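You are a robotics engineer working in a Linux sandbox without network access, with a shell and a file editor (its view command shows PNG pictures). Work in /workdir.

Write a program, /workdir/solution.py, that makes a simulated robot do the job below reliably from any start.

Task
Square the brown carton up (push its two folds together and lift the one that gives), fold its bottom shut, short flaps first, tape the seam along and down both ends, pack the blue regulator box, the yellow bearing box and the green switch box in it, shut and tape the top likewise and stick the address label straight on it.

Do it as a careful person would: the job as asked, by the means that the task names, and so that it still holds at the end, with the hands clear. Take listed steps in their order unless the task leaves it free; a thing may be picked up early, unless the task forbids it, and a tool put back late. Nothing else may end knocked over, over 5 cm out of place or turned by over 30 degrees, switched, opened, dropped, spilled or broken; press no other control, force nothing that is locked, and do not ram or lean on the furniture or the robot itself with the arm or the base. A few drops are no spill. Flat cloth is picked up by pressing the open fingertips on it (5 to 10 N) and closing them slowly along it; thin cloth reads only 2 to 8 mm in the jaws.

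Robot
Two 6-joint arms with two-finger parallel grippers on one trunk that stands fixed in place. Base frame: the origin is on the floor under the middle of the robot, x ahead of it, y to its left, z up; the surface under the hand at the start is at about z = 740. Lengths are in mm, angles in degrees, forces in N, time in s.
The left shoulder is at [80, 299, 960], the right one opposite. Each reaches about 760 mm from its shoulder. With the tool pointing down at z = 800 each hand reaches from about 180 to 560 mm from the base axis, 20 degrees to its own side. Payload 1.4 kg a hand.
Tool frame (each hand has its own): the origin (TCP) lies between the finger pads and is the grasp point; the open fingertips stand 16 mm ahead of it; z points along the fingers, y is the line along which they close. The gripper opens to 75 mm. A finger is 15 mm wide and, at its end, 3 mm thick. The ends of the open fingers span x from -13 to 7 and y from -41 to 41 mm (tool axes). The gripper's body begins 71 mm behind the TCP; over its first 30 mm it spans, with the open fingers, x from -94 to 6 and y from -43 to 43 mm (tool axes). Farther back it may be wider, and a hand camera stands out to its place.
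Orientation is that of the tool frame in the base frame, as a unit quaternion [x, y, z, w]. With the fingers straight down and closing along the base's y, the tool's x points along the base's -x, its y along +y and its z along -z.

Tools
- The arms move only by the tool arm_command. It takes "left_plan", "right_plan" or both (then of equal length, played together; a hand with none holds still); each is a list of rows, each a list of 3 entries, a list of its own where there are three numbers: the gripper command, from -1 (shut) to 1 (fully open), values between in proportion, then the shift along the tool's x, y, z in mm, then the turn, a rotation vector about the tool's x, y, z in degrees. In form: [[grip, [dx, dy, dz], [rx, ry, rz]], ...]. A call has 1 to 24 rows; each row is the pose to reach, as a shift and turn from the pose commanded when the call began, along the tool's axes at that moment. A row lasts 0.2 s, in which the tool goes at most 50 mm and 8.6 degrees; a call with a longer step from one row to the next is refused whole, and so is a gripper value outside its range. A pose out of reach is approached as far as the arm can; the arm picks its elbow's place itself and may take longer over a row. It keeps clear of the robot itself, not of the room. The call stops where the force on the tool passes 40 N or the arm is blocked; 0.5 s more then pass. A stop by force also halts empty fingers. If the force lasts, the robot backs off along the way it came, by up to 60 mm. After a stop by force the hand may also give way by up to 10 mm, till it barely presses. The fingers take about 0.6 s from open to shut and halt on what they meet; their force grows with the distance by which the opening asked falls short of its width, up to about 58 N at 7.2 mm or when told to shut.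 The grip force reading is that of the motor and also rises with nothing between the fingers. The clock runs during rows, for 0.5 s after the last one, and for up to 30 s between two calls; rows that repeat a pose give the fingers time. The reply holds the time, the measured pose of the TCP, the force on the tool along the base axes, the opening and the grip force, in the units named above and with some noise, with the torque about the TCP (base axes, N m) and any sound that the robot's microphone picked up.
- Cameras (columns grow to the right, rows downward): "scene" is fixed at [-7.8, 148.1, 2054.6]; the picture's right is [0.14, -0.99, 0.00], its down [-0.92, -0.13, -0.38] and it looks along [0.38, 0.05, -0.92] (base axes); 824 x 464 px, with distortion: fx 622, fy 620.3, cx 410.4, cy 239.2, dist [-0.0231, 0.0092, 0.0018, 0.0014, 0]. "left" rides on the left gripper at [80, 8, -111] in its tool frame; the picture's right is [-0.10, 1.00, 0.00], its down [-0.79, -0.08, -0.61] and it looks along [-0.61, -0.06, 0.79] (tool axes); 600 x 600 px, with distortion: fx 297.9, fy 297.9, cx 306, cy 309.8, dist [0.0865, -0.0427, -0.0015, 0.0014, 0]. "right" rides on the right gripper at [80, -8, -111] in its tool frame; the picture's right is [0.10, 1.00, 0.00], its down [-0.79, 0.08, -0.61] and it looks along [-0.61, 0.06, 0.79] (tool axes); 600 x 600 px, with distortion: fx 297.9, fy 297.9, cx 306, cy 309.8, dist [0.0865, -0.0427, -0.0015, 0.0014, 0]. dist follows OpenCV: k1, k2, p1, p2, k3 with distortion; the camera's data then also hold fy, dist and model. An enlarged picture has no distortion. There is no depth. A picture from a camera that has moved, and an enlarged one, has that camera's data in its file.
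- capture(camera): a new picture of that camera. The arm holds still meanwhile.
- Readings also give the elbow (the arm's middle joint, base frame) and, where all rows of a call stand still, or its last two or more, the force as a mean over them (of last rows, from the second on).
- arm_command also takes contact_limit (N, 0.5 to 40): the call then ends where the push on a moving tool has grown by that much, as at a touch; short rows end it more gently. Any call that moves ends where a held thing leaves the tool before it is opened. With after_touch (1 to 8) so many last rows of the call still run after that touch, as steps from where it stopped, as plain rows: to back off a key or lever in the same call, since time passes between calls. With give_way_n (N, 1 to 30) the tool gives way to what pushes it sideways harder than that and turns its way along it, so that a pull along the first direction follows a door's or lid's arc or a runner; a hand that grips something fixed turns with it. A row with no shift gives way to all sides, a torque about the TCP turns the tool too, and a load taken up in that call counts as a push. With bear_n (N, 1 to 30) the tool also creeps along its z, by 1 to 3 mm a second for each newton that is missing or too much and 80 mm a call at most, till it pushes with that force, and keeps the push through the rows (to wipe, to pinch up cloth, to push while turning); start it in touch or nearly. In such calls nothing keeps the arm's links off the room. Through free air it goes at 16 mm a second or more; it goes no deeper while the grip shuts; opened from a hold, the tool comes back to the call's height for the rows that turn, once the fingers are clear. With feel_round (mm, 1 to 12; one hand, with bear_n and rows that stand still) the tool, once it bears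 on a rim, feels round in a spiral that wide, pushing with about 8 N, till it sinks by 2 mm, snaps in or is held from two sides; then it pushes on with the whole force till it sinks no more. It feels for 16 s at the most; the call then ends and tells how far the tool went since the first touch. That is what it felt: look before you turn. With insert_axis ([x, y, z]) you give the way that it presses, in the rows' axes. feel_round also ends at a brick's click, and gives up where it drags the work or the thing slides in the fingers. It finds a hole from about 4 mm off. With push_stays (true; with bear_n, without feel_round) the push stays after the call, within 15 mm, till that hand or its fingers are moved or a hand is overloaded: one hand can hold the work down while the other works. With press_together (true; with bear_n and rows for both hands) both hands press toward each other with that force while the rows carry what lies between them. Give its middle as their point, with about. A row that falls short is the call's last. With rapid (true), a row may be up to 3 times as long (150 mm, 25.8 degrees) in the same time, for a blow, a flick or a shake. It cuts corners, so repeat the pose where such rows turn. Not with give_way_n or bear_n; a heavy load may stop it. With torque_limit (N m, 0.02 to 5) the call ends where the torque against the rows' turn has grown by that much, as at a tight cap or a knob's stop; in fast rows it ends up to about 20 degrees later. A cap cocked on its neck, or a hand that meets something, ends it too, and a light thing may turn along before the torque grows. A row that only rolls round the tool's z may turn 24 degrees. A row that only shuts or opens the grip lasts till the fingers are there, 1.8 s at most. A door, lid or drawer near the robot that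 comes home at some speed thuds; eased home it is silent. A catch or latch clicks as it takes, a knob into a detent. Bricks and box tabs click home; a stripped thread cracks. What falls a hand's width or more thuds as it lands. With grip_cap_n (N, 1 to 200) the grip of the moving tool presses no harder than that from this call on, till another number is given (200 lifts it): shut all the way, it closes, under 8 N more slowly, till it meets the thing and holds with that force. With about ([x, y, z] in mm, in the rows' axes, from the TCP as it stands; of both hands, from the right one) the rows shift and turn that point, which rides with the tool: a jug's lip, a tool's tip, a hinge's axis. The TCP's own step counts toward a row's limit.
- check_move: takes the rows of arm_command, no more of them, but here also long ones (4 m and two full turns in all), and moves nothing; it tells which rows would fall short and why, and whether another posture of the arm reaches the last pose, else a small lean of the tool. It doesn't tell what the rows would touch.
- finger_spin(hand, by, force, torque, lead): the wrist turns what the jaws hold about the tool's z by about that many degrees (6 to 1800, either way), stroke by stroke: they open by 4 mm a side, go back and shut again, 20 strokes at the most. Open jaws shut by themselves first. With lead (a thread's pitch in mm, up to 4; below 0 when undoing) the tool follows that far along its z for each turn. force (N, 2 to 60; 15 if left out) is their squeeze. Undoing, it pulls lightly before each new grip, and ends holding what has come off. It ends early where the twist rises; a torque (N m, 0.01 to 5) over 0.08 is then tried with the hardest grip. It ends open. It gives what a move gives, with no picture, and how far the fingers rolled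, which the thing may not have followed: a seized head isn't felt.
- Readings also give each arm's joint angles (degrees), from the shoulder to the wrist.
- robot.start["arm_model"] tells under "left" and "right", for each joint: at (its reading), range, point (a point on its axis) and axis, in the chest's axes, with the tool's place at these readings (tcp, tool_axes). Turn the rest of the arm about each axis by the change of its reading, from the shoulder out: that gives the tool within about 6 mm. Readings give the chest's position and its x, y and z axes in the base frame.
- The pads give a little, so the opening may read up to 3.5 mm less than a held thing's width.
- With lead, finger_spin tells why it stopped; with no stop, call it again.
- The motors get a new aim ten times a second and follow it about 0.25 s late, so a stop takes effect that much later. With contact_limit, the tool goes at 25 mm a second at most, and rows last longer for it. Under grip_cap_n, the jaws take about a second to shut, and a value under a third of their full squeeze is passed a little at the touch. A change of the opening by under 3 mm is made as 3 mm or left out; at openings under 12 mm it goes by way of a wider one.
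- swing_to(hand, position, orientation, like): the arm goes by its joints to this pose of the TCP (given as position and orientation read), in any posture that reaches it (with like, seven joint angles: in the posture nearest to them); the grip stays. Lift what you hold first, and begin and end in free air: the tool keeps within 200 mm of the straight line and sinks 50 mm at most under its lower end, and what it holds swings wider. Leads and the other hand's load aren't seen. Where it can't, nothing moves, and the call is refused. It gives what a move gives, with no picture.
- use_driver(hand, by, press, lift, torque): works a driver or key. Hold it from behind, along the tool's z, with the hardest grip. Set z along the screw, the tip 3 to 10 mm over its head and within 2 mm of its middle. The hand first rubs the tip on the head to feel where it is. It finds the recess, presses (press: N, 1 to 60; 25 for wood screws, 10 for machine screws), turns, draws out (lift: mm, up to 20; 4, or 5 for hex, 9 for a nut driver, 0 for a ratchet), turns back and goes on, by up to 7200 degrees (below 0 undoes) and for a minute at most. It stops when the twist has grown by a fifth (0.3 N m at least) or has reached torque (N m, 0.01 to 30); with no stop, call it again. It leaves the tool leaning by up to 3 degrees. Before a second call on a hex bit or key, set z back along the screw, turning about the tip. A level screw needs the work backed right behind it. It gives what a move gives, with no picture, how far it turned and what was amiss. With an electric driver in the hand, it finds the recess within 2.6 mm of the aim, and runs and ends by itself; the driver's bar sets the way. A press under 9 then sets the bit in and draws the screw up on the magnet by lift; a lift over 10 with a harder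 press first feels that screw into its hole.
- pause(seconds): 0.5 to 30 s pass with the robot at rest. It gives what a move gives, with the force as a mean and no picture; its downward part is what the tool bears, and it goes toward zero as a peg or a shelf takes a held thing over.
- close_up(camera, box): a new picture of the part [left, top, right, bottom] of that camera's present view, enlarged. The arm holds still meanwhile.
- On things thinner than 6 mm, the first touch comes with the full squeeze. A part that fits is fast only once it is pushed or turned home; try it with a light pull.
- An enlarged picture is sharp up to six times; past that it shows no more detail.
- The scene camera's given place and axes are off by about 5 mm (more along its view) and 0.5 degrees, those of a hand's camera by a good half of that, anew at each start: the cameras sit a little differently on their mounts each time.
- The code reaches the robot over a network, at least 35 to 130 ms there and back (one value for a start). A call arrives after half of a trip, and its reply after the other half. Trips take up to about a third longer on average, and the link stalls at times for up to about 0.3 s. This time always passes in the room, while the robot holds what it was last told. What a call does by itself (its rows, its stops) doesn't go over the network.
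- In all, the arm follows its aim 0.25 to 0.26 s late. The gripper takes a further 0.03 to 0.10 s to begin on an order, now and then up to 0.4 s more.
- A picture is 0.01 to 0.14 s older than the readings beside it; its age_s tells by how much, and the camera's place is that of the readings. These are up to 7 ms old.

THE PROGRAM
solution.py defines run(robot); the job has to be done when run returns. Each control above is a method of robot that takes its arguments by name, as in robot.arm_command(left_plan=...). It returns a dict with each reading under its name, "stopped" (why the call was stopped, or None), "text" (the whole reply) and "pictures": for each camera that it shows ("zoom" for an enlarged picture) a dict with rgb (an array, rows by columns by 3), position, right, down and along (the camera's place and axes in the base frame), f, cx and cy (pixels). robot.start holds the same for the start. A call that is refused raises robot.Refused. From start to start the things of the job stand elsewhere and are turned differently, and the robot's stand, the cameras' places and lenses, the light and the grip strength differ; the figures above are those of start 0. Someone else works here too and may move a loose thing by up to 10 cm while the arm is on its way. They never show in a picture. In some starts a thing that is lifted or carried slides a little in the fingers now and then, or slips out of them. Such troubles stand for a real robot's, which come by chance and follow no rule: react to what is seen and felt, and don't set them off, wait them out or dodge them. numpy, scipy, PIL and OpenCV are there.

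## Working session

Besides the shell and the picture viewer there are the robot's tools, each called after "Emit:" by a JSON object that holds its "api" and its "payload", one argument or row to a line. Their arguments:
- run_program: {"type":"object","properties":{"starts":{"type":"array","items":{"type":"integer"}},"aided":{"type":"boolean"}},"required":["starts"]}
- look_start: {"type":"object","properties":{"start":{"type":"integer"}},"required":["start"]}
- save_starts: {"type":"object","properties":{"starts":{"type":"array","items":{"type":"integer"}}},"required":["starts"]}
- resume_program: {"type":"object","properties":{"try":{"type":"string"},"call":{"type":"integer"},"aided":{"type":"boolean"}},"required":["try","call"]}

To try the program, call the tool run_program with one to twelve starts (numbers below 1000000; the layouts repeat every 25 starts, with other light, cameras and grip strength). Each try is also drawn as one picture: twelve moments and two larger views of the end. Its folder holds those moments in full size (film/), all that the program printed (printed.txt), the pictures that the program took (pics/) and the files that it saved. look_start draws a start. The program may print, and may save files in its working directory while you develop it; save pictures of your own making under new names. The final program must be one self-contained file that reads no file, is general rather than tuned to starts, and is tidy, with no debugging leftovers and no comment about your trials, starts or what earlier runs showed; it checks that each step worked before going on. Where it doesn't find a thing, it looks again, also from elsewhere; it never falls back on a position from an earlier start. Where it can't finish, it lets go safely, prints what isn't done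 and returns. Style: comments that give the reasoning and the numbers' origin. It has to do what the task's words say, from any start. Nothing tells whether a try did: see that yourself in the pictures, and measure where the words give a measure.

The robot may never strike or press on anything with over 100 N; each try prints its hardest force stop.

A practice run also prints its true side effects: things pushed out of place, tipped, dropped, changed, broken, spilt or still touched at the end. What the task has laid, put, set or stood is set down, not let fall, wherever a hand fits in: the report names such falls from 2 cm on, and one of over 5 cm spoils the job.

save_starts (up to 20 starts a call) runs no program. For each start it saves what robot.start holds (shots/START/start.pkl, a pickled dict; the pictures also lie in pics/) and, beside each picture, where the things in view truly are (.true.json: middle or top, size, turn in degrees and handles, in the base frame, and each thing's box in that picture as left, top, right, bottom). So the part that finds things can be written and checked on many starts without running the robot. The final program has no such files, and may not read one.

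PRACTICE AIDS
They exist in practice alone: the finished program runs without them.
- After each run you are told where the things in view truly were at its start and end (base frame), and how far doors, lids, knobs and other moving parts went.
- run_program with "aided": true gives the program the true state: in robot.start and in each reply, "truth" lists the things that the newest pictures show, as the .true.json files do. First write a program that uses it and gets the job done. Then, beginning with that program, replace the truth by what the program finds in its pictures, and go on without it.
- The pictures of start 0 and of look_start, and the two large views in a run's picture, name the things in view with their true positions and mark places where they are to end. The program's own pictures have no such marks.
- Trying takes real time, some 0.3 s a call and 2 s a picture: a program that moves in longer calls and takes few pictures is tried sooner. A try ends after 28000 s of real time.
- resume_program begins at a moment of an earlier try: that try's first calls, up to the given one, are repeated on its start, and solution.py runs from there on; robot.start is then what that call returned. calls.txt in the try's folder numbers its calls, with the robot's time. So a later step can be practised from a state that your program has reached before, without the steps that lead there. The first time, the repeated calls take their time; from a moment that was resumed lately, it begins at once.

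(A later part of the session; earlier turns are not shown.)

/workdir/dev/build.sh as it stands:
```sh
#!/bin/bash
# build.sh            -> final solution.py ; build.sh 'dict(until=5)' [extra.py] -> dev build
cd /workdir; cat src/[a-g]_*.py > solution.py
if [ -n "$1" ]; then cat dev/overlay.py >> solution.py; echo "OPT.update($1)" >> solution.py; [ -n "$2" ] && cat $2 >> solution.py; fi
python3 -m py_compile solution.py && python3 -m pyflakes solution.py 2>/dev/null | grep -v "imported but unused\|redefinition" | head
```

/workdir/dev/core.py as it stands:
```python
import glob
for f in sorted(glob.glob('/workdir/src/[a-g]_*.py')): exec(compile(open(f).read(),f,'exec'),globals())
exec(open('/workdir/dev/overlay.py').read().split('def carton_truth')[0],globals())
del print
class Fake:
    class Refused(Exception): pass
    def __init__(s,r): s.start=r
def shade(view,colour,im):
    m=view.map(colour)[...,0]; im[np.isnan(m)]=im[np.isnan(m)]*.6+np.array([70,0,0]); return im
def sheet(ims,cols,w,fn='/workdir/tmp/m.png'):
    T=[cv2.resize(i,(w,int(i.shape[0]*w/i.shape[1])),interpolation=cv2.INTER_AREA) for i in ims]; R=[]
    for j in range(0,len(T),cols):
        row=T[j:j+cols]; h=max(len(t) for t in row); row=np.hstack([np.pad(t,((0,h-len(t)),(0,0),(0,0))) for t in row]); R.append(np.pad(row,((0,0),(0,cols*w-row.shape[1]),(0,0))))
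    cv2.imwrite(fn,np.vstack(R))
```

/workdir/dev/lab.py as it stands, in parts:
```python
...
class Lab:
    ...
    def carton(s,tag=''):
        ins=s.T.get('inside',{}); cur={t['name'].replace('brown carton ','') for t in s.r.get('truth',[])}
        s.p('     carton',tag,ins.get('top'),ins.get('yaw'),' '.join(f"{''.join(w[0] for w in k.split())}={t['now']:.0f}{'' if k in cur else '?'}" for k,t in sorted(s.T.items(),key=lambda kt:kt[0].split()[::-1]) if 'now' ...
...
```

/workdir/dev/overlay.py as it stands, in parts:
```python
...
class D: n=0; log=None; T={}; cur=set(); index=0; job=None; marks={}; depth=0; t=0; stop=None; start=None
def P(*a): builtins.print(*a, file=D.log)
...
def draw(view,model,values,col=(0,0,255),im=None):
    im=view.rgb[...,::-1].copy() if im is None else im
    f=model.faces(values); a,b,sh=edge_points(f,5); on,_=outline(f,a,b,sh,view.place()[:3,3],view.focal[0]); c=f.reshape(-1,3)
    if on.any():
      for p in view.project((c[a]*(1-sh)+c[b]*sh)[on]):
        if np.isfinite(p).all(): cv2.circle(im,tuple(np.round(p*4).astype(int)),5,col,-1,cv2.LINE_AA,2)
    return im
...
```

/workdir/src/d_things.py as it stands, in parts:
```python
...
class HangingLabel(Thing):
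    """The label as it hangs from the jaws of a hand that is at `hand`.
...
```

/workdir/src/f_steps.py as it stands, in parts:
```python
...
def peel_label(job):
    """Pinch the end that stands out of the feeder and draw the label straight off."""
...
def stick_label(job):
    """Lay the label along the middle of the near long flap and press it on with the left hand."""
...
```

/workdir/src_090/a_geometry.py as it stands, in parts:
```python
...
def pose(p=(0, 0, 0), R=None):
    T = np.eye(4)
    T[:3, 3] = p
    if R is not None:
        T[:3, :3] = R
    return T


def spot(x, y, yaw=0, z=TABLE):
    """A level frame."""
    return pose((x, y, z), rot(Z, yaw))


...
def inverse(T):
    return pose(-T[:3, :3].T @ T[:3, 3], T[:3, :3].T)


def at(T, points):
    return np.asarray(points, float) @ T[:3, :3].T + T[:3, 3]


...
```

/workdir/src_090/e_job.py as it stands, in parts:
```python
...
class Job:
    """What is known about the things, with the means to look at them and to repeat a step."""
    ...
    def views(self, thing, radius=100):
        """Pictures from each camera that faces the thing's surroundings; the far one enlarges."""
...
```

```bash
cd /workdir; cat > tmp/x4.py <<'E'

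# ---- scenario: label on the flat carton, some with a skewed pinch
SKEW={123:-38,17:16}
_at_label=at_label
def x_peel(job):
    global at_label
    k=HangingLabel.PADS@spot(0,0,SKEW.get(D.start,0),0)@inverse(HangingLabel.PADS)
    at_label=lambda L,a,h:_at_label(L,a,h)@(k if L[2,3]>100 else pose())
    try: return peel_label(job)
    finally: at_label=_at_label
class Flat:
    def __init__(s,f): s.frame=f
def x_stick(job):
    if not hasattr(D,'S'): D.S=spot(*at(job.carton.frame,(0,10,0))[:2],0,751); P('target',D.S[:2,3]-(42.5,0))
    look=Job.look
    def fake(self): look(self); return Flat(D.S)
    Job.look=fake
    try: return stick_label(job)
    finally: Job.look=look
_fit2=fit
def fit(model,guess,views,*a,**k):
    s,v=_fit2(model,guess,views,*a,**k)
    if isinstance(model,HangingLabel):
        if guess[2]==-45: D.best=-1
        P('  hanging',guess[2],round(s,2),v)
        if s>D.best: D.best=s; cv2.imwrite(f'hang{D.n:04d}.jpg',draw(views[0],model,v))
    return s,v
def plan(job):
    return {'a':[(find_carton,),(calibrate,),(find_tools,),(x_peel,),(x_stick,)]}
E
dev/build.sh 'dict(strict=1)' tmp/x4.py
```

```text
(no output)
```

Emit:
{"api": "run_program", "payload": {
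  "starts": [123,17,114,69,30,34],
  "aided": true
}}

```text
start 123: the program ran to its end; ended at 162 s after 99 calls; force stops 0; side effects: none; picture: runs/092_start123/film.png
truly, at the start (base frame, mm): brown carton middle [463.0, 139.0, 742.0], turned -85.0 degrees; blue regulator box middle [408.0, 494.0, 760.0], turned 54.0 degrees; brown carton inside top [419.0, 135.0, 828.0], turned -85.0 degrees; yellow bearing box middle [472.0, 391.0, 755.0], turned -160.0 degrees; green switch box middle [538.0, 320.0, 757.0], turned -3.0 degrees; address label middle [752.0, -72.0, 815.0], turned -70.0 degrees; brown carton back bottom flap middle [386.0, -39.0, 752.0], turned to 0.0 degrees (shut 90.0, open 0.0); brown carton front bottom flap middle [370.0, 130.0, 742.0], turned to 0.0 degrees (shut 90.0, open 0.0); brown carton back wall middle [479.0, -30.0, 752.0], turned to 178.0 degrees (shut 90.0, open 0.0); brown carton left bottom flap middle [370.0, 166.0, 749.0], turned to 0.0 degrees (shut 90.0, open 0.0); red tape gun middle [456.0, -226.0, 769.0], turned 8.0 degrees; brown carton left wall middle [460.0, 174.0, 749.0], turned to 2.0 degrees (shut 90.0, open 0.0); brown carton back top flap middle [573.0, -21.0, 752.0], turned to 0.0 degrees (shut 90.0, open 0.0); brown carton front top flap middle [556.0, 148.0, 742.0], turned to 0.0 degrees (shut 90.0, open 0.0); brown carton left top flap middle [549.0, 183.0, 749.0], turned to 0.0 degrees (shut 90.0, open 0.0); boxed table fan middle [505.0, 725.0, 820.0], turned -90.0 degrees
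truly, at the end (base frame, mm): brown carton middle [462.0, 139.0, 742.0], turned -84.0 degrees; blue regulator box middle [408.0, 494.0, 760.0], turned 54.0 degrees; brown carton inside top [418.0, 135.0, 828.0], turned -84.0 degrees; yellow bearing box middle [472.0, 391.0, 755.0], turned -160.0 degrees; green switch box middle [538.0, 320.0, 757.0], turned -3.0 degrees; address label middle [417.0, 149.0, 751.0], turned 0.0 degrees; brown carton left bottom flap middle [369.0, 165.0, 748.0], turned to 0.2 degrees (shut 90.0, open 0.0); brown carton front bottom flap middle [369.0, 130.0, 742.0], turned to 0.1 degrees (shut 90.0, open 0.0); red tape gun middle [456.0, -226.0, 769.0], turned 8.0 degrees; brown carton left wall middle [459.0, 174.0, 749.0], turned to 2.0 degrees (shut 90.0, open 0.0); brown carton right bottom flap middle [395.0, -74.0, 745.0], turned to 0.0 degrees (shut 90.0, open 0.0); brown carton back bottom flap middle [387.0, -39.0, 751.0], turned to 0.3 degrees (shut 90.0, open 0.0); brown carton left top flap middle [548.0, 184.0, 749.0], turned to 0.0 degrees (shut 90.0, open 0.0); brown carton right wall middle [484.0, -65.0, 745.0], turned to 2.0 degrees (shut 90.0, open 0.0); brown carton front top flap middle [556.0, 149.0, 742.0], turned to 0.0 degrees (shut 90.0, open 0.0); brown carton back wall middle [480.0, -29.0, 752.0], turned to 178.0 degrees (shut 90.0, open 0.0)
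truly, parts that move: brown carton back bottom flap turns from 90 (shut) to 0 (open) degrees: 0 at the start, 0 to 0.4 on the way, 0.3 at the end; brown carton front bottom flap turns from 90 (shut) to 0 (open) degrees: 0 at the start, 0 to 0.1 on the way, 0.1 at the end; brown carton back wall turns from 90 (shut) to 0 (open) degrees: 178 at the start, 178 to 178 on the way, 178 at the end; brown carton left bottom flap turns from 90 (shut) to 0 (open) degrees: 0 at the start, 0 to 0.2 on the way, 0.2 at the end; brown carton left wall turns from 90 (shut) to 0 (open) degrees: 2 at the start, 2 to 2 on the way, 2 at the end; brown carton back top flap turns from 90 (shut) to 0 (open) degrees: 0 at the start, 0 to 0 on the way, 0 at the end; brown carton front top flap turns from 90 (shut) to 0 (open) degrees: 0 at the start, 0 to 0 on the way, 0 at the end; brown carton left top flap turns from 90 (shut) to 0 (open) degrees: 0 at the start, 0 to 0 on the way, 0 at the end

start 17: the program ran to its end; ended at 155 s after 95 calls; force stops 0; side effects: none; picture: runs/092_start17/film.png
truly, at the start (base frame, mm): brown carton middle [459.0, 203.0, 742.0], turned -78.0 degrees; blue regulator box middle [553.0, 502.0, 760.0], turned 19.0 degrees; brown carton inside top [415.0, 193.0, 828.0], turned -78.0 degrees; yellow bearing box middle [620.0, 359.0, 755.0], turned 168.0 degrees; green switch box middle [710.0, 410.0, 757.0], turned 107.0 degrees; address label middle [754.0, -70.0, 815.0], turned -79.0 degrees; brown carton left bottom flap middle [364.0, 218.0, 749.0], turned to 0.0 degrees (shut 90.0, open 0.0); brown carton back bottom flap middle [403.0, 17.0, 752.0], turned to 0.0 degrees (shut 90.0, open 0.0); brown carton front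 bottom flap middle [367.0, 183.0, 742.0], turned to 0.0 degrees (shut 90.0, open 0.0); brown carton left wall middle [451.0, 237.0, 749.0], turned to 2.0 degrees (shut 90.0, open 0.0); brown carton back wall middle [495.0, 37.0, 752.0], turned to 178.0 degrees (shut 90.0, open 0.0); brown carton left top flap middle [539.0, 256.0, 749.0], turned to 0.0 degrees (shut 90.0, open 0.0); brown carton front top flap middle [551.0, 223.0, 742.0], turned to 0.0 degrees (shut 90.0, open 0.0); brown carton back top flap middle [587.0, 57.0, 752.0], turned to 0.0 degrees (shut 90.0, open 0.0)
truly, at the end (base frame, mm): blue regulator box middle [553.0, 502.0, 760.0], turned 19.0 degrees; brown carton inside top [415.0, 193.0, 828.0], turned -78.0 degrees; yellow bearing box middle [620.0, 359.0, 755.0], turned 168.0 degrees; green switch box middle [710.0, 410.0, 757.0], turned 107.0 degrees; address label middle [411.0, 209.0, 751.0], turned 1.0 degrees; brown carton left bottom flap middle [363.0, 218.0, 748.0], turned to 0.3 degrees (shut 90.0, open 0.0); brown carton front bottom flap middle [367.0, 183.0, 742.0], turned to 0.0 degrees (shut 90.0, open 0.0); brown carton left wall middle [451.0, 237.0, 749.0], turned to 2.0 degrees (shut 90.0, open 0.0); brown carton left top flap middle [539.0, 256.0, 749.0], turned to 0.0 degrees (shut 90.0, open 0.0); brown carton back bottom flap middle [403.0, 17.0, 752.0], turned to 0.0 degrees (shut 90.0, open 0.0); brown carton front top flap middle [550.0, 223.0, 742.0], turned to 0.0 degrees (shut 90.0, open 0.0); brown carton right bottom flap middle [414.0, -17.0, 745.0], turned to -0.0 degrees (shut 90.0, open 0.0); brown carton back wall middle [495.0, 37.0, 752.0], turned to 178.0 degrees (shut 90.0, open 0.0); red tape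 gun middle [613.0, -250.0, 769.0], turned 11.0 degrees; brown carton right wall middle [502.0, 2.0, 745.0], turned to 2.0 degrees (shut 90.0, open 0.0)
truly, parts that move: brown carton left bottom flap turns from 90 (shut) to 0 (open) degrees: 0 at the start, 0 to 0.3 on the way, 0.3 at the end; brown carton back bottom flap turns from 90 (shut) to 0 (open) degrees: 0 at the start, 0 to 0 on the way, 0 at the end; brown carton front bottom flap turns from 90 (shut) to 0 (open) degrees: 0 at the start, 0 to 0 on the way, 0 at the end; brown carton left wall turns from 90 (shut) to 0 (open) degrees: 2 at the start, 2 to 2 on the way, 2 at the end; brown carton back wall turns from 90 (shut) to 0 (open) degrees: 178 at the start, 178 to 178 on the way, 178 at the end; brown carton left top flap turns from 90 (shut) to 0 (open) degrees: 0 at the start, 0 to 0 on the way, 0 at the end; brown carton front top flap turns from 90 (shut) to 0 (open) degrees: 0 at the start, 0 to 0 on the way, 0 at the end; brown carton back top flap turns from 90 (shut) to 0 (open) degrees: 0 at the start, 0 to 0 on the way, 0 at the end

start 114: the program ran to its end; ended at 165 s after 99 calls; force stops 0; side effects: none; picture: runs/092_start114/film.png
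truly, at the start (base frame, mm): brown carton middle [477.0, 150.0, 742.0], turned -82.0 degrees; blue regulator box middle [294.0, 389.0, 760.0], turned 112.0 degrees; brown carton inside top [433.0, 144.0, 828.0], turned -82.0 degrees; yellow bearing box middle [452.0, 474.0, 755.0], turned 107.0 degrees; green switch box middle [540.0, 398.0, 757.0], turned -144.0 degrees; address label middle [686.0, -78.0, 815.0], turned -94.0 degrees; brown carton back bottom flap middle [406.0, -31.0, 752.0], turned to 0.0 degrees (shut 90.0, open 0.0); brown carton left bottom flap middle [383.0, 173.0, 749.0], turned to 0.0 degrees (shut 90.0, open 0.0); brown carton front bottom flap middle [384.0, 138.0, 742.0], turned to 0.0 degrees (shut 90.0, open 0.0); brown carton left wall middle [472.0, 185.0, 749.0], turned to 2.0 degrees (shut 90.0, open 0.0); brown carton back wall middle [499.0, -19.0, 752.0], turned to 178.0 degrees (shut 90.0, open 0.0); red tape gun middle [420.0, -239.0, 769.0], turned 14.0 degrees; brown carton left top flap middle [562.0, 196.0, 749.0], turned to 0.0 degrees (shut 90.0, open 0.0); brown carton front top flap middle [570.0, 162.0, 742.0], turned to 0.0 degrees (shut 90.0, open 0.0); brown carton back top flap middle [592.0, -6.0, 752.0], turned to 0.0 degrees (shut 90.0, open 0.0); boxed table fan middle [455.0, 725.0, 820.0], turned -90.0 degrees
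truly, at the end (base frame, mm): brown carton middle [476.0, 149.0, 742.0], turned -82.0 degrees; blue regulator box middle [294.0, 389.0, 760.0], turned 112.0 degrees; brown carton inside top [432.0, 143.0, 828.0], turned -82.0 degrees; yellow bearing box middle [452.0, 474.0, 755.0], turned 107.0 degrees; green switch box middle [540.0, 398.0, 757.0], turned -144.0 degrees; address label middle [430.0, 159.0, 751.0], turned 0.0 degrees; brown carton left bottom flap middle [382.0, 172.0, 748.0], turned to 0.3 degrees (shut 90.0, open 0.0); red tape gun middle [420.0, -239.0, 769.0], turned 14.0 degrees; brown carton front bottom flap middle [383.0, 136.0, 742.0], turned to 0.1 degrees (shut 90.0, open 0.0); brown carton left wall middle [471.0, 184.0, 749.0], turned to 2.0 degrees (shut 90.0, open 0.0); brown carton right bottom flap middle [414.0, -66.0, 745.0], turned to 0.1 degrees (shut 90.0, open 0.0); brown carton back bottom flap middle [406.0, -32.0, 752.0], turned to 0.1 degrees (shut 90.0, open 0.0); brown carton left top flap middle [560.0, 196.0, 749.0], turned to 0.0 degrees (shut 90.0, open 0.0); brown carton front top flap middle [569.0, 162.0, 742.0], turned to -0.0 degrees (shut 90.0, open 0.0); brown carton right wall middle [503.0, -54.0, 745.0], turned to 2.0 degrees (shut 90.0, open 0.0); brown carton back wall middle [499.0, -19.0, 752.0], turned to 178.0 degrees (shut 90.0, open 0.0)
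truly, parts that move: brown carton back bottom flap turns from 90 (shut) to 0 (open) degrees: 0 at the start, 0 to 0.1 on the way, 0.1 at the end; brown carton left bottom flap turns from 90 (shut) to 0 (open) degrees: 0 at the start, 0 to 0.3 on the way, 0.3 at the end; brown carton front bottom flap turns from 90 (shut) to 0 (open) degrees: 0 at the start, 0 to 0.1 on the way, 0.1 at the end; brown carton left wall turns from 90 (shut) to 0 (open) degrees: 2 at the start, 2 to 2 on the way, 2 at the end; brown carton back wall turns from 90 (shut) to 0 (open) degrees: 178 at the start, 178 to 178 on the way, 178 at the end; brown carton left top flap turns from 90 (shut) to 0 (open) degrees: 0 at the start, 0 to 0 on the way, 0 at the end; brown carton front top flap turns from 90 (shut) to 0 (open) degrees: 0 at the start, 0 to 0 on the way, -0 at the end; brown carton back top flap turns from 90 (shut) to 0 (open) degrees: 0 at the start, 0 to 0 on the way, 0 at the end

start 69: the program ran to its end; ended at 158 s after 100 calls; force stops 0; side effects: none; picture: runs/092_start69/film.png
truly, at the start (base frame, mm): brown carton middle [471.0, 215.0, 742.0], turned -70.0 degrees; blue regulator box middle [438.0, 477.0, 760.0], turned -26.0 degrees; brown carton inside top [429.0, 200.0, 828.0], turned -70.0 degrees; yellow bearing box middle [539.0, 416.0, 755.0], turned 109.0 degrees; green switch box middle [656.0, 438.0, 757.0], turned -166.0 degrees; address label middle [740.0, 0.0, 815.0], turned -105.0 degrees; brown carton back bottom flap middle [441.0, 23.0, 752.0], turned to 0.0 degrees (shut 90.0, open 0.0); brown carton right bottom flap middle [457.0, -8.0, 745.0], turned to -0.0 degrees (shut 90.0, open 0.0); brown carton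 front bottom flap middle [383.0, 183.0, 742.0], turned to 0.0 degrees (shut 90.0, open 0.0); brown carton left bottom flap middle [374.0, 217.0, 749.0], turned to 0.0 degrees (shut 90.0, open 0.0); brown carton back wall middle [529.0, 56.0, 752.0], turned to 178.0 degrees (shut 90.0, open 0.0); red tape gun middle [486.0, -162.0, 769.0], turned 19.0 degrees; brown carton left wall middle [459.0, 248.0, 749.0], turned to 2.0 degrees (shut 90.0, open 0.0); brown carton back top flap middle [617.0, 88.0, 752.0], turned to 0.0 degrees (shut 90.0, open 0.0); brown carton front top flap middle [559.0, 247.0, 742.0], turned to 0.0 degrees (shut 90.0, open 0.0); brown carton left top flap middle [543.0, 279.0, 749.0], turned to 0.0 degrees (shut 90.0, open 0.0)
truly, at the end (base frame, mm): brown carton middle [470.0, 214.0, 742.0], turned -70.0 degrees; blue regulator box middle [438.0, 477.0, 760.0], turned -26.0 degrees; brown carton inside top [428.0, 199.0, 828.0], turned -70.0 degrees; yellow bearing box middle [539.0, 416.0, 755.0], turned 109.0 degrees; green switch box middle [656.0, 438.0, 757.0], turned -166.0 degrees; address label middle [423.0, 224.0, 751.0], turned 2.0 degrees; brown carton left bottom flap middle [373.0, 216.0, 748.0], turned to 0.2 degrees (shut 90.0, open 0.0); brown carton front bottom flap middle [382.0, 182.0, 742.0], turned to 0.1 degrees (shut 90.0, open 0.0); brown carton left wall middle [458.0, 247.0, 749.0], turned to 2.0 degrees (shut 90.0, open 0.0); red tape gun middle [486.0, -162.0, 769.0], turned 19.0 degrees; brown carton left top flap middle [542.0, 279.0, 749.0], turned to 0.0 degrees (shut 90.0, open 0.0); brown carton front top flap middle [558.0, 247.0, 742.0], turned to 0.0 degrees (shut 90.0, open 0.0); brown carton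 right bottom flap middle [457.0, -9.0, 745.0], turned to 0.0 degrees (shut 90.0, open 0.0); brown carton back bottom flap middle [441.0, 23.0, 752.0], turned to 0.0 degrees (shut 90.0, open 0.0); brown carton back wall middle [529.0, 55.0, 752.0], turned to 178.0 degrees (shut 90.0, open 0.0)
truly, parts that move: brown carton back bottom flap turns from 90 (shut) to 0 (open) degrees: 0 at the start, 0 to 0 on the way, 0 at the end; brown carton right bottom flap turns from 90 (shut) to 0 (open) degrees: -0 at the start, -0 to -0 on the way, 0 at the end; brown carton front bottom flap turns from 90 (shut) to 0 (open) degrees: 0 at the start, 0 to 0.1 on the way, 0.1 at the end; brown carton left bottom flap turns from 90 (shut) to 0 (open) degrees: 0 at the start, 0 to 0.3 on the way, 0.2 at the end; brown carton back wall turns from 90 (shut) to 0 (open) degrees: 178 at the start, 178 to 178 on the way, 178 at the end; brown carton left wall turns from 90 (shut) to 0 (open) degrees: 2 at the start, 2 to 2 on the way, 2 at the end; brown carton back top flap turns from 90 (shut) to 0 (open) degrees: 0 at the start, 0 to 0 on the way, 0 at the end; brown carton front top flap turns from 90 (shut) to 0 (open) degrees: 0 at the start, 0 to 0 on the way, 0 at the end

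start 30: the program ran to its end; ended at 154 s after 99 calls; force stops 0; side effects: none; picture: runs/092_start30/film.png
truly, at the start (base frame, mm): brown carton middle [405.0, 175.0, 742.0], turned -90.0 degrees; blue regulator box middle [516.0, 361.0, 760.0], turned 102.0 degrees; brown carton inside top [360.0, 175.0, 828.0], turned -90.0 degrees; yellow bearing box middle [360.0, 398.0, 755.0], turned 15.0 degrees; green switch box middle [626.0, 281.0, 757.0], turned -158.0 degrees; address label middle [640.0, -60.0, 815.0], turned -90.0 degrees; brown carton back bottom flap middle [311.0, 5.0, 752.0], turned to 0.0 degrees (shut 90.0, open 0.0); brown carton back wall middle [405.0, 5.0, 752.0], turned to 178.0 degrees (shut 90.0, open 0.0); brown carton left bottom flap middle [315.0, 210.0, 749.0], turned to 0.0 degrees (shut 90.0, open 0.0); brown carton front bottom flap middle [311.0, 175.0, 742.0], turned to 0.0 degrees (shut 90.0, open 0.0); brown carton left wall middle [405.0, 210.0, 749.0], turned to 2.0 degrees (shut 90.0, open 0.0); brown carton back top flap middle [499.0, 5.0, 752.0], turned to 0.0 degrees (shut 90.0, open 0.0); brown carton left top flap middle [495.0, 210.0, 749.0], turned to 0.0 degrees (shut 90.0, open 0.0); red tape gun middle [449.0, -246.0, 769.0], turned 10.0 degrees; brown carton front top flap middle [499.0, 175.0, 742.0], turned to 0.0 degrees (shut 90.0, open 0.0); boxed table fan middle [455.0, 725.0, 820.0], turned -90.0 degrees
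truly, at the end (base frame, mm): blue regulator box middle [516.0, 361.0, 760.0], turned 102.0 degrees; brown carton inside top [358.0, 175.0, 828.0], turned -89.0 degrees; yellow bearing box middle [360.0, 398.0, 755.0], turned 15.0 degrees; green switch box middle [626.0, 281.0, 757.0], turned -158.0 degrees; address label middle [360.0, 180.0, 752.0], turned 1.0 degrees; brown carton left bottom flap middle [312.0, 209.0, 748.0], turned to 0.3 degrees (shut 90.0, open 0.0); brown carton front bottom flap middle [309.0, 174.0, 742.0], turned to 0.0 degrees (shut 90.0, open 0.0); brown carton left wall middle [402.0, 210.0, 749.0], turned to 2.0 degrees (shut 90.0, open 0.0); red tape gun middle [449.0, -246.0, 769.0], turned 10.0 degrees; brown carton left top flap middle [492.0, 212.0, 749.0], turned to 0.0 degrees (shut 90.0, open 0.0); brown carton front top flap middle [497.0, 177.0, 742.0], turned to -0.0 degrees (shut 90.0, open 0.0); brown carton right bottom flap middle [316.0, -31.0, 745.0], turned to 0.0 degrees (shut 90.0, open 0.0); brown carton right wall middle [406.0, -30.0, 745.0], turned to 2.0 degrees (shut 90.0, open 0.0); brown carton back bottom flap middle [312.0, 4.0, 752.0], turned to 0.0 degrees (shut 90.0, open 0.0); brown carton back wall middle [406.0, 6.0, 752.0], turned to 178.0 degrees (shut 90.0, open 0.0); brown carton right top flap middle [496.0, -28.0, 745.0], turned to -0.0 degrees (shut 90.0, open 0.0)
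truly, parts that move: brown carton back bottom flap turns from 90 (shut) to 0 (open) degrees: 0 at the start, 0 to 0 on the way, 0 at the end; brown carton back wall turns from 90 (shut) to 0 (open) degrees: 178 at the start, 178 to 178 on the way, 178 at the end; brown carton left bottom flap turns from 90 (shut) to 0 (open) degrees: 0 at the start, 0 to 0.3 on the way, 0.3 at the end; brown carton front bottom flap turns from 90 (shut) to 0 (open) degrees: 0 at the start, 0 to 0.1 on the way, 0 at the end; brown carton left wall turns from 90 (shut) to 0 (open) degrees: 2 at the start, 2 to 2 on the way, 2 at the end; brown carton back top flap turns from 90 (shut) to 0 (open) degrees: 0 at the start, 0 to 0 on the way, 0 at the end; brown carton left top flap turns from 90 (shut) to 0 (open) degrees: 0 at the start, 0 to 0 on the way, 0 at the end; brown carton front top flap turns from 90 (shut) to 0 (open) degrees: 0 at the start, 0 to 0 on the way, -0 at the end

start 34: the program ran to its end; ended at 155 s after 98 calls; force stops 0; side effects: none; picture: runs/092_start34/film.png
truly, at the start (base frame, mm): brown carton middle [405.0, 175.0, 742.0], turned -90.0 degrees; blue regulator box middle [307.0, 490.0, 760.0], turned 72.0 degrees; brown carton inside top [360.0, 175.0, 828.0], turned -90.0 degrees; yellow bearing box middle [430.0, 336.0, 755.0], turned 29.0 degrees; green switch box middle [608.0, 316.0, 757.0], turned 107.0 degrees; address label middle [640.0, -60.0, 815.0], turned -90.0 degrees; brown carton back bottom flap middle [311.0, 5.0, 752.0], turned to 0.0 degrees (shut 90.0, open 0.0); brown carton back wall middle [405.0, 5.0, 752.0], turned to 178.0 degrees (shut 90.0, open 0.0); brown carton front bottom flap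 middle [311.0, 175.0, 742.0], turned to 0.0 degrees (shut 90.0, open 0.0); brown carton left bottom flap middle [315.0, 210.0, 749.0], turned to 0.0 degrees (shut 90.0, open 0.0); brown carton left wall middle [405.0, 210.0, 749.0], turned to 2.0 degrees (shut 90.0, open 0.0); brown carton back top flap middle [499.0, 5.0, 752.0], turned to 0.0 degrees (shut 90.0, open 0.0); brown carton front top flap middle [499.0, 175.0, 742.0], turned to 0.0 degrees (shut 90.0, open 0.0); brown carton left top flap middle [495.0, 210.0, 749.0], turned to 0.0 degrees (shut 90.0, open 0.0); red tape gun middle [449.0, -246.0, 769.0], turned 10.0 degrees
truly, at the end (base frame, mm): blue regulator box middle [307.0, 490.0, 760.0], turned 72.0 degrees; brown carton inside top [360.0, 174.0, 828.0], turned -90.0 degrees; yellow bearing box middle [430.0, 336.0, 755.0], turned 29.0 degrees; green switch box middle [608.0, 316.0, 757.0], turned 107.0 degrees; address label middle [364.0, 185.0, 751.0], turned 1.0 degrees; brown carton left bottom flap middle [314.0, 209.0, 748.0], turned to 0.3 degrees (shut 90.0, open 0.0); brown carton front bottom flap middle [310.0, 174.0, 742.0], turned to 0.0 degrees (shut 90.0, open 0.0); brown carton left wall middle [404.0, 209.0, 749.0], turned to 2.0 degrees (shut 90.0, open 0.0); red tape gun middle [449.0, -246.0, 769.0], turned 10.0 degrees; brown carton left top flap middle [494.0, 210.0, 749.0], turned to 0.0 degrees (shut 90.0, open 0.0); brown carton right bottom flap middle [315.0, -31.0, 745.0], turned to 0.1 degrees (shut 90.0, open 0.0); brown carton front top flap middle [498.0, 175.0, 742.0], turned to -0.0 degrees (shut 90.0, open 0.0); brown carton back bottom flap middle [311.0, 4.0, 752.0], turned to 0.0 degrees (shut 90.0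, open 0.0); brown carton right wall middle [405.0, -31.0, 745.0], turned to 2.0 degrees (shut 90.0, open 0.0); brown carton back wall middle [405.0, 4.0, 752.0], turned to 178.0 degrees (shut 90.0, open 0.0); brown carton right top flap middle [495.0, -30.0, 745.0], turned to -0.0 degrees (shut 90.0, open 0.0)
truly, parts that move: brown carton back bottom flap turns from 90 (shut) to 0 (open) degrees: 0 at the start, 0 to 0 on the way, 0 at the end; brown carton back wall turns from 90 (shut) to 0 (open) degrees: 178 at the start, 178 to 178 on the way, 178 at the end; brown carton front bottom flap turns from 90 (shut) to 0 (open) degrees: 0 at the start, 0 to 0.2 on the way, 0 at the end; brown carton left bottom flap turns from 90 (shut) to 0 (open) degrees: 0 at the start, 0 to 0.3 on the way, 0.3 at the end; brown carton left wall turns from 90 (shut) to 0 (open) degrees: 2 at the start, 2 to 2 on the way, 2 at the end; brown carton back top flap turns from 90 (shut) to 0 (open) degrees: 0 at the start, 0 to 0 on the way, 0 at the end; brown carton front top flap turns from 90 (shut) to 0 (open) degrees: 0 at the start, 0 to 0 on the way, -0 at the end; brown carton left top flap turns from 90 (shut) to 0 (open) degrees: 0 at the start, 0 to 0 on the way, 0 at the end
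```

```bash
cd /workdir; for d in runs/092_start*; do echo == $d; grep -E "calibrated|peel_label|##|!!|target|see .* Label|ALL DONE|STOPPED" $d/log.txt | cut -c1-150 | tail -14; grep hanging $d/log.txt | sort -k3 -n -r | head -2; done; python3 - <<'E'
import cv2,numpy as np,glob
ims=[]
for f in sorted(glob.glob('runs/092_start*/hang*.jpg')):
    im=cv2.resize(cv2.imread(f)[30:380,100:450],(420,420)); cv2.putText(im,f.split('/')[1][4:]+' '+f[-8:-4],(5,20),0,.6,(0,0,255),2); ims.append(im)
while len(ims)%4: ims.append(np.zeros_like(ims[0]))
cv2.imwrite('tmp/m.png',np.vstack([np.hstack(ims[i:i+4]) for i in range(0,len(ims),4)]))
E
```

```text
== runs/092_start114
  see 46 Label#0 slr s=0.78 [675.7 -69.3  -2.7] (0.2s) TRUE [686.0, -78.0, 815.0] yaw-94 tilt0
    48 peel_label:2057 r tip[569 -69 868] e[-1 -1  0] r[-0  0  0] F[-1 -2  3] o75.0
  see 51 Label#0 slr s=0.85 [676.8 -68.2  -3. ] (0.2s) TRUE [686.0, -78.0, 815.0] yaw-94 tilt0
    52 peel_label:2061 r tip[591 -69 829] e[-2 -1  1] r[ 0  0 -0] F[-4 -2  3] o75.0
    53 peel_label:2061 r tip[593 -68 827] e[-2 -1  1] r[ 0  0 -0] F[-4 -1  2] o75.0
    54 peel_label:2062 r tip[639 -70 833] e[-1  1  5] r[ 0 -1 -0] F[-6 -2  2] o75.0
    55 peel_label:2062 r tip[639 -71 828] e[-2  0  4] r[ 0 -0 -0] F[-4 -1  2] o75.0
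    56 peel_label:2064 r tip[639 -71 825] e[-2  0  2] r[ 0 -0 -0] F[-3 -1  1] o0.4
    57 peel_label:2065 r tip[639 -71 826] e[-1  0  2] r[ 0 -0 -0] F[-3 -0  1] o0.4
    59 peel_label:2066 r tip[502 -62 906] e[ 1  2 -2] r[ 0 -0  0] F[ 3  1 -2] o0.4
    63 peel_label:2052 r tip[ 287 -250 1025] e[ 0  1 -4] r[ 0  1 -0] F[ 1  1 -1] o0.4
target [420.3 165. ]
  see 96 Label#0 slr s=0.93 [418.  162.   90.8] (0.2s) TRUE [430.0, 159.0, 751.0] yaw0 tilt2
ALL DONE 163.2
  hanging 15.0 0.78 [ 0.5 -0.1 -0.  -0.6  3.  22.8]
  hanging 0.0 0.78 [ 0.4  0.  -0.1 -0.6  2.9 22.8]
== runs/092_start123
  see 45 Label#0 sr s=0.83 [745.3 -59.   21.8] (0.1s) TRUE [752.0, -72.0, 815.0] yaw-70 tilt0
    47 peel_label:2057 r tip[ 645 -114  871] e[-2 -3  1] r[-0  0  0] F[-4 -3  2] o75.1
  see 49 Label#0 sr s=0.77 [745.6 -58.3  21.9] (0.1s) TRUE [752.0, -72.0, 815.0] yaw-70 tilt0
    50 peel_label:2061 r tip[ 666 -104  832] e[-3 -1  3] r[-0  0  1] F[-6 -4  3] o75.1
    51 peel_label:2061 r tip[ 669 -103  830] e[-2 -1  2] r[-0  0  0] F[-4 -2  3] o75.1
    52 peel_label:2062 r tip[711 -85 837] e[-1  1  7] r[ 0 -1  0] F[-10  -3   3] o75.1
    53 peel_label:2062 r tip[712 -85 829] e[-1  1  5] r[ 0 -0  0] F[-7 -3  2] o75.1
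    54 peel_label:2064 r tip[712 -85 827] e[-1  1  3] r[0 0 0] F[-3  0  2] o0.4
    55 peel_label:2065 r tip[712 -85 826] e[-1  1  3] r[0 0 0] F[-2 -1  1] o0.4
    57 peel_label:2066 r tip[ 584 -137  907] e[ 2 -0 -3] r[ 0 -0  0] F[ 5  1 -3] o0.4
    60 peel_label:2052 r tip[ 288 -251 1028] e[ 1 -0 -1] r[-0  0 -0] F[ 2 -0  2] o0.4
target [409.8 156.5]
  see 96 Label#0 slr s=0.93 [407.4 154.   91.5] (0.2s) TRUE [417.0, 149.0, 751.0] yaw0 tilt2
ALL DONE 160.7
  hanging 45.0 0.78 [ 1.5 -1.4 37.1 -0.9  4.1 23. ]
  hanging 45.0 0.78 [ 1.3 -1.8 37.1 -0.6  3.9 22.3]
== runs/092_start17
  see 45 Label#0 sr s=0.87 [742.1 -71.7  10.8] (0.1s) TRUE [754.0, -70.0, 815.0] yaw-79 tilt0
    47 peel_label:2057 r tip[636 -92 871] e[-2 -2  3] r[-0  0  0] F[-5 -0  1] o75.0
  see 49 Label#0 sr s=0.87 [743.1 -71.   10.7] (0.1s) TRUE [754.0, -70.0, 815.0] yaw-79 tilt0
    50 peel_label:2061 r tip[661 -87 836] e[ 0 -2  9] r[-0 -1  0] F[-6 -1  2] o75.0
    51 peel_label:2061 r tip[663 -86 834] e[ 2 -2 14] r[-0 -1  0] F[-4 -1  4] o74.9
    52 peel_label:2062 r tip[708 -77 835] e[ 1 -1  8] r[ 0 -1  0] F[-9 -2  4] o75.0
    53 peel_label:2062 r tip[710 -76 834] e[ 3 -0 12] r[-0 -1  0] F[-2 -2  2] o74.9
    54 peel_label:2064 r tip[706 -77 824] e[-0 -1  3] r[-0  1  1] F[-5 -2  3] o0.6
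    55 peel_label:2065 r tip[706 -77 824] e[-0 -1  3] r[-0  1  1] F[-3 -2  3] o0.6
    57 peel_label:2066 r tip[ 571 -102  905] e[ 1  1 -3] r[ 0 -0  0] F[ 4 -1 -2] o0.6
    60 peel_label:2052 r tip[ 287 -252 1029] e[ 1 -1  1] r[-0 -0 -0] F[ 1  1 -0] o0.6
target [403.4 210.6]
  see 92 Label#0 slr s=0.93 [401.6 205.8  91.1] (0.2s) TRUE [411.0, 209.0, 751.0] yaw1 tilt2
ALL DONE 153.6
  hanging 0.0 0.76 [ -1.    0.5 -13.9  -1.2   4.2  24.7]
  hanging -30.0 0.76 [ -0.9   0.8 -14.2  -1.1   4.4  24.7]
== runs/092_start30
  see 46 Label#0 slr s=0.89 [625.4 -59.9   0.1] (0.2s) TRUE [640.0, -60.0, 815.0] yaw-90 tilt0
    48 peel_label:2057 r tip[521 -63 872] e[ 1 -0  4] r[ 0 -0  0] F[1 0 1] o74.9
  see 51 Label#0 slr s=0.81 [626.1 -60.5   0.3] (0.2s) TRUE [640.0, -60.0, 815.0] yaw-90 tilt0
    52 peel_label:2061 r tip[540 -62 829] e[-3  1  2] r[0 0 0] F[-4 -2  4] o74.9
    53 peel_label:2061 r tip[542 -63 826] e[-4  1  1] r[ 0  0 -0] F[-3 -0  3] o74.9
    54 peel_label:2062 r tip[589 -63 834] e[-2  0  6] r[ 1 -1 -0] F[-5 -2  3] o74.9
    55 peel_label:2062 r tip[589 -63 826] e[-2  0  3] r[ 0  0 -0] F[-4 -1  2] o74.9
    56 peel_label:2064 r tip[590 -62 826] e[-1  1  4] r[ 0 -0  0] F[-3 -2  3] o0.3
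    57 peel_label:2065 r tip[590 -62 826] e[-1  1  4] r[ 0 -0  0] F[-3 -1  2] o0.3
    59 peel_label:2066 r tip[452 -63 907] e[ 2  1 -2] r[-0 -0  0] F[ 1  0 -4] o0.3
    63 peel_label:2052 r tip[ 286 -250 1025] e[-0  1 -4] r[-0  1 -0] F[ 1  2 -2] o0.3
target [348.5 184. ]
  see 96 Label#0 slr s=0.93 [346.1 178.1  91.7] (0.2s) TRUE [360.0, 180.0, 752.0] yaw1 tilt2
ALL DONE 152.4
  hanging 15.0 0.78 [-3.1 -0.  -1.  -1.2  4.7 25.5]
  hanging 0.0 0.78 [-3.1  0.2 -1.2 -1.2  4.7 25.5]
== runs/092_start34
  see 46 Label#0 slr s=0.88 [648.  -61.5  -0.1] (0.2s) TRUE [640.0, -60.0, 815.0] yaw-90 tilt0
    48 peel_label:2057 r tip[544 -66 872] e[ 2 -1  3] r[-0 -0  0] F[0 1 3] o74.9
  see 51 Label#0 slr s=0.90 [648.1 -60.9  -0.3] (0.2s) TRUE [640.0, -60.0, 815.0] yaw-90 tilt0
    52 peel_label:2061 r tip[563 -66 829] e[-2 -2  2] r[-0  0 -0] F[-3 -0  3] o74.9
    53 peel_label:2061 r tip[566 -64 828] e[-1 -1  2] r[ 0 -0 -0] F[-3 -0  2] o74.9
    54 peel_label:2062 r tip[613 -65 833] e[ 1 -0  6] r[ 0 -1 -0] F[-4 -1  3] o74.9
    55 peel_label:2062 r tip[612 -65 827] e[ 0 -1  4] r[ 0 -0 -0] F[-2 -1  2] o74.9
    56 peel_label:2064 r tip[611 -64 824] e[-1  0  1] r[0 0 0] F[-2 -0  1] o0.8
    57 peel_label:2065 r tip[611 -64 824] e[-1  0  1] r[0 0 0] F[-1  0  1] o0.8
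    59 peel_label:2066 r tip[473 -64 906] e[ 1 -0 -2] r[-0  0  0] F[ 3 -0  1] o0.4
    62 peel_label:2052 r tip[ 287 -250 1025] e[-0  1 -4] r[-0  1 -0] F[-1  3 -4] o0.4
target [372.  183.8]
  see 95 Label#0 slr s=0.92 [372.6 181.3  91.9] (0.2s) TRUE [364.0, 185.0, 751.0] yaw1 tilt2
ALL DONE 153.4
  hanging 15.0 0.8 [ 1.4  4.9 -1.1 -1.2  4.8 22.5]
  hanging 0.0 0.8 [ 1.4  5.1 -1.3 -1.3  4.8 22.4]
== runs/092_start69
  see 46 Label#0 slr s=0.90 [731.4 -15.6 -16.2] (0.2s) TRUE [740.0, 0.0, 815.0] yaw-105 tilt0
    49 peel_label:2057 r tip[628   8 870] e[-1 -3  4] r[-0 -0  0] F[-4 -5 -1] o75.1
  see 52 Label#0 slr s=0.90 [730.7 -15.  -16.4] (0.2s) TRUE [740.0, 0.0, 815.0] yaw-105 tilt0
    53 peel_label:2061 r tip[648   4 831] e[-3 -1  4] r[-1 -0 -0] F[-8 -6  3] o75.1
    54 peel_label:2061 r tip[651   5 829] e[-3  0  5] r[-1 -0  0] F[-7 -5  2] o75.1
    55 peel_label:2062 r tip[695  -7 836] e[-1  1  9] r[ 0 -1 -0] F[-8 -4  2] o75.1
    56 peel_label:2062 r tip[696  -8 826] e[-2  1  6] r[ 0 -0 -0] F[-10  -6   2] o75.1
    57 peel_label:2064 r tip[694  -7 822] e[-3  3  1] r[-0  0  0] F[-3 -0  1] o0.0
    58 peel_label:2065 r tip[694  -7 822] e[-3  3  1] r[-0  0  0] F[-3 -0  1] o0.0
    60 peel_label:2066 r tip[561  31 894] e[ 2  1 -7] r[0 0 0] F[ 6  6 -3] o0.0
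    64 peel_label:2052 r tip[ 289 -252 1030] e[ 2 -1  1] r[-0  0 -0] F[ 2 -0  2] o0.0
target [420.4 213.7]
  see 97 Label#0 slr s=0.92 [418.2 213.6  91.5] (0.2s) TRUE [423.0, 224.0, 751.0] yaw2 tilt2
ALL DONE 157.1
  hanging 15.0 0.77 [-1.1 -5.9 -1.1  1.5  1.8 19.9]
  hanging 0.0 0.77 [-1.1 -5.7 -1.2  1.5  1.8 19.8]
```

View /workdir/tmp/m.png

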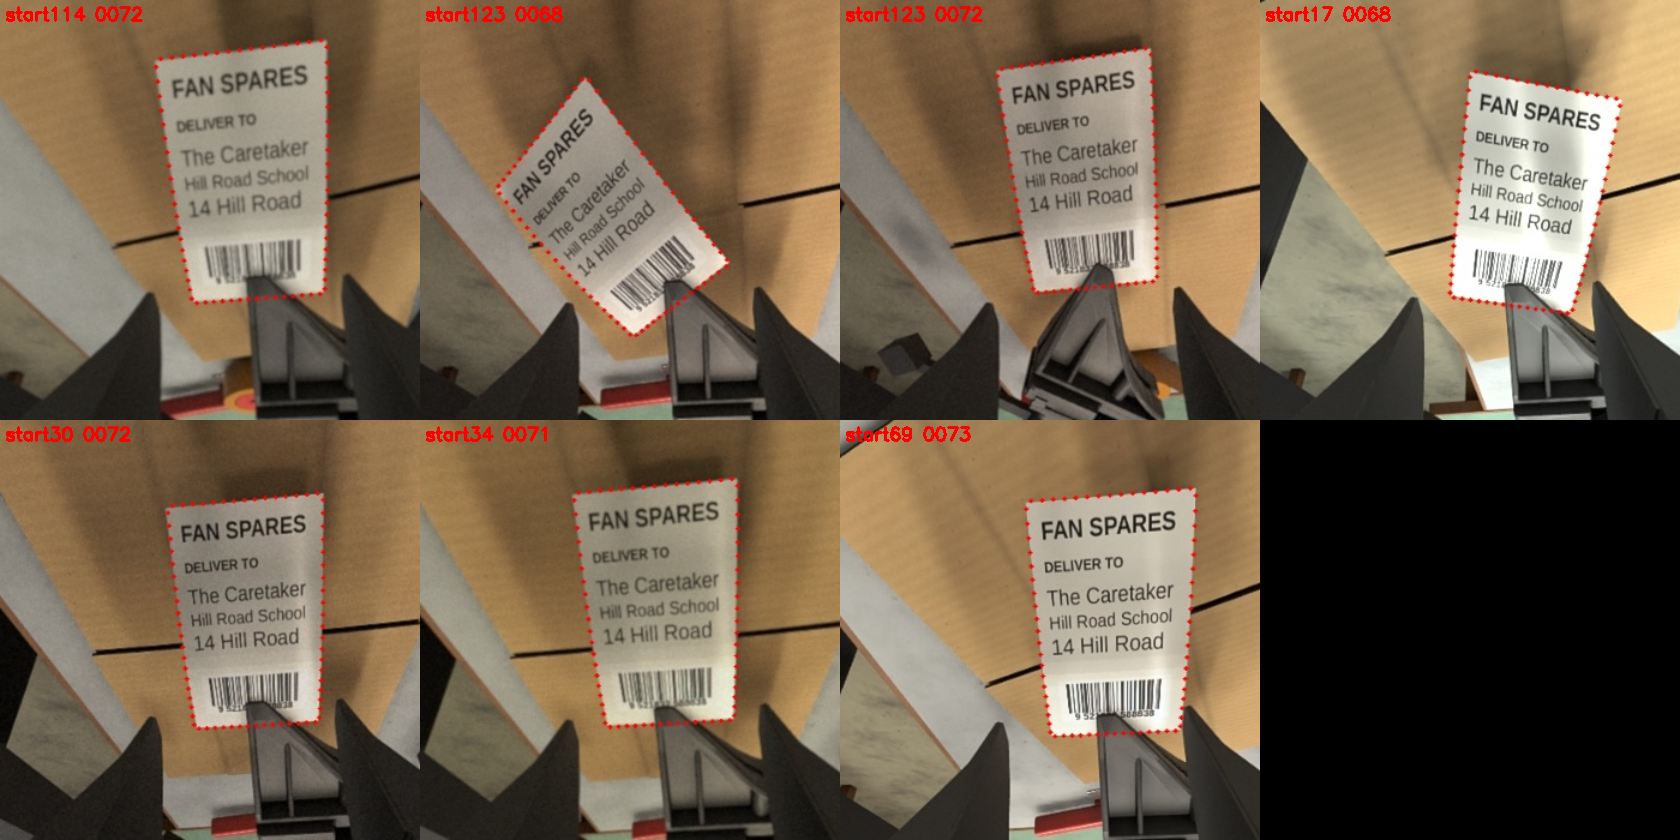

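```bash
cd /workdir; cat dev/tapes.py; ls runs/090_start113 runs/090_start113/film; dev/build.sh; cp -r src src_093; (time python3 dev/t_dry.py 5) 2>&1 | tail -8
```

```text
# tapes.py RUN... : rectified right wall / top / left wall at each tape check
import sys,re
exec(open('/workdir/dev/core.py').read())
def checks(run):
    last=None; out=[]
    for l in open(f'/workdir/runs/{run}/log.txt'):
        m=re.match(r'  see (\d+) Carton\S* \S+ s=\S+ \[(.*?)\]',l)
        if m: last=(int(m[1]),np.array(m[2].split(),float))
        if l.startswith(('  tape [','  tape (')) and (not out or out[-1][0]!=last[0]): out.append((*last,l.strip().replace('np.','').replace('_','')))
    return out
def get(run,n,v):
    d=load(f'/workdir/runs/{run}/v{n:04d}.pkl'); c=[m for m in d['models'] if m.taped][0]; c.values=v
    return c,d['views']
if __name__=='__main__':
  ims=[]
  for run in sys.argv[1:]:
    run,_,sel=run.partition(':'); C=checks(run)
    for k,(n,v,res) in enumerate(C):
        if sel and str(k) not in sel.split(','): continue
        c,views=get(run,n,v); S=c.frame; W={w.camera:w for w in views}
        def rect(w,P):
            if w is None: return np.zeros(P.shape[:2]+(3,),np.uint8)
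            return np.nan_to_num(sample(w.rgb.astype(np.float32),w.project(at(S,P))))[...,::-1].astype(np.uint8)
        a,d=np.meshgrid(np.arange(-60,60.),np.arange(-10,100.))
        wall=lambda s: np.dstack([a,0*a+s*HALF_LENGTH,-d])
        u,x=np.meshgrid(np.arange(135,-135.,-1),np.arange(55,-55.,-1)); top=np.dstack([x,u,0*u])
        im=np.hstack([rect(W.get('right'),wall(-1)),rect(W.get('left'),wall(1))]+[rect(W.get(k),top) for k in('scene','right','left')])
        cv2.putText(im,f'{run[-2:]} {n} {res[5:]}',(245,12),0,.45,(255,255,255),1); ims.append(im)
  cv2.imwrite('/workdir/tmp/m.png',np.vstack(ims)); print(len(ims))
runs/090_start113:
calls.txt
film
film.png
pics
printed.txt
solution.py

runs/090_start113/film:
00_0s.png
01_42s.png
02_100s.png
03_152s.png
04_219s.png
05_345s.png
06_483s.png
07_749s.png
08_879s.png
09_1034s.png
10_1273s.png
11_1440s.png
room left 19:look:107 carton (-26, 0, 35)
arms 24:stick_label:870 -26
5 b[516 361 102]:t0c0 place[395. 100.] y[360 398  15]:t0c0 g[ 626  281 -158]:t-20c-10 place[405. -10.] g[ 626  281 -158]:t-25c0 g[350 360 180]:t0c0 place[395. 100.]
robot time 1164.0

real	0m13.846s
user	0m13.987s
sys	0m0.040s
```

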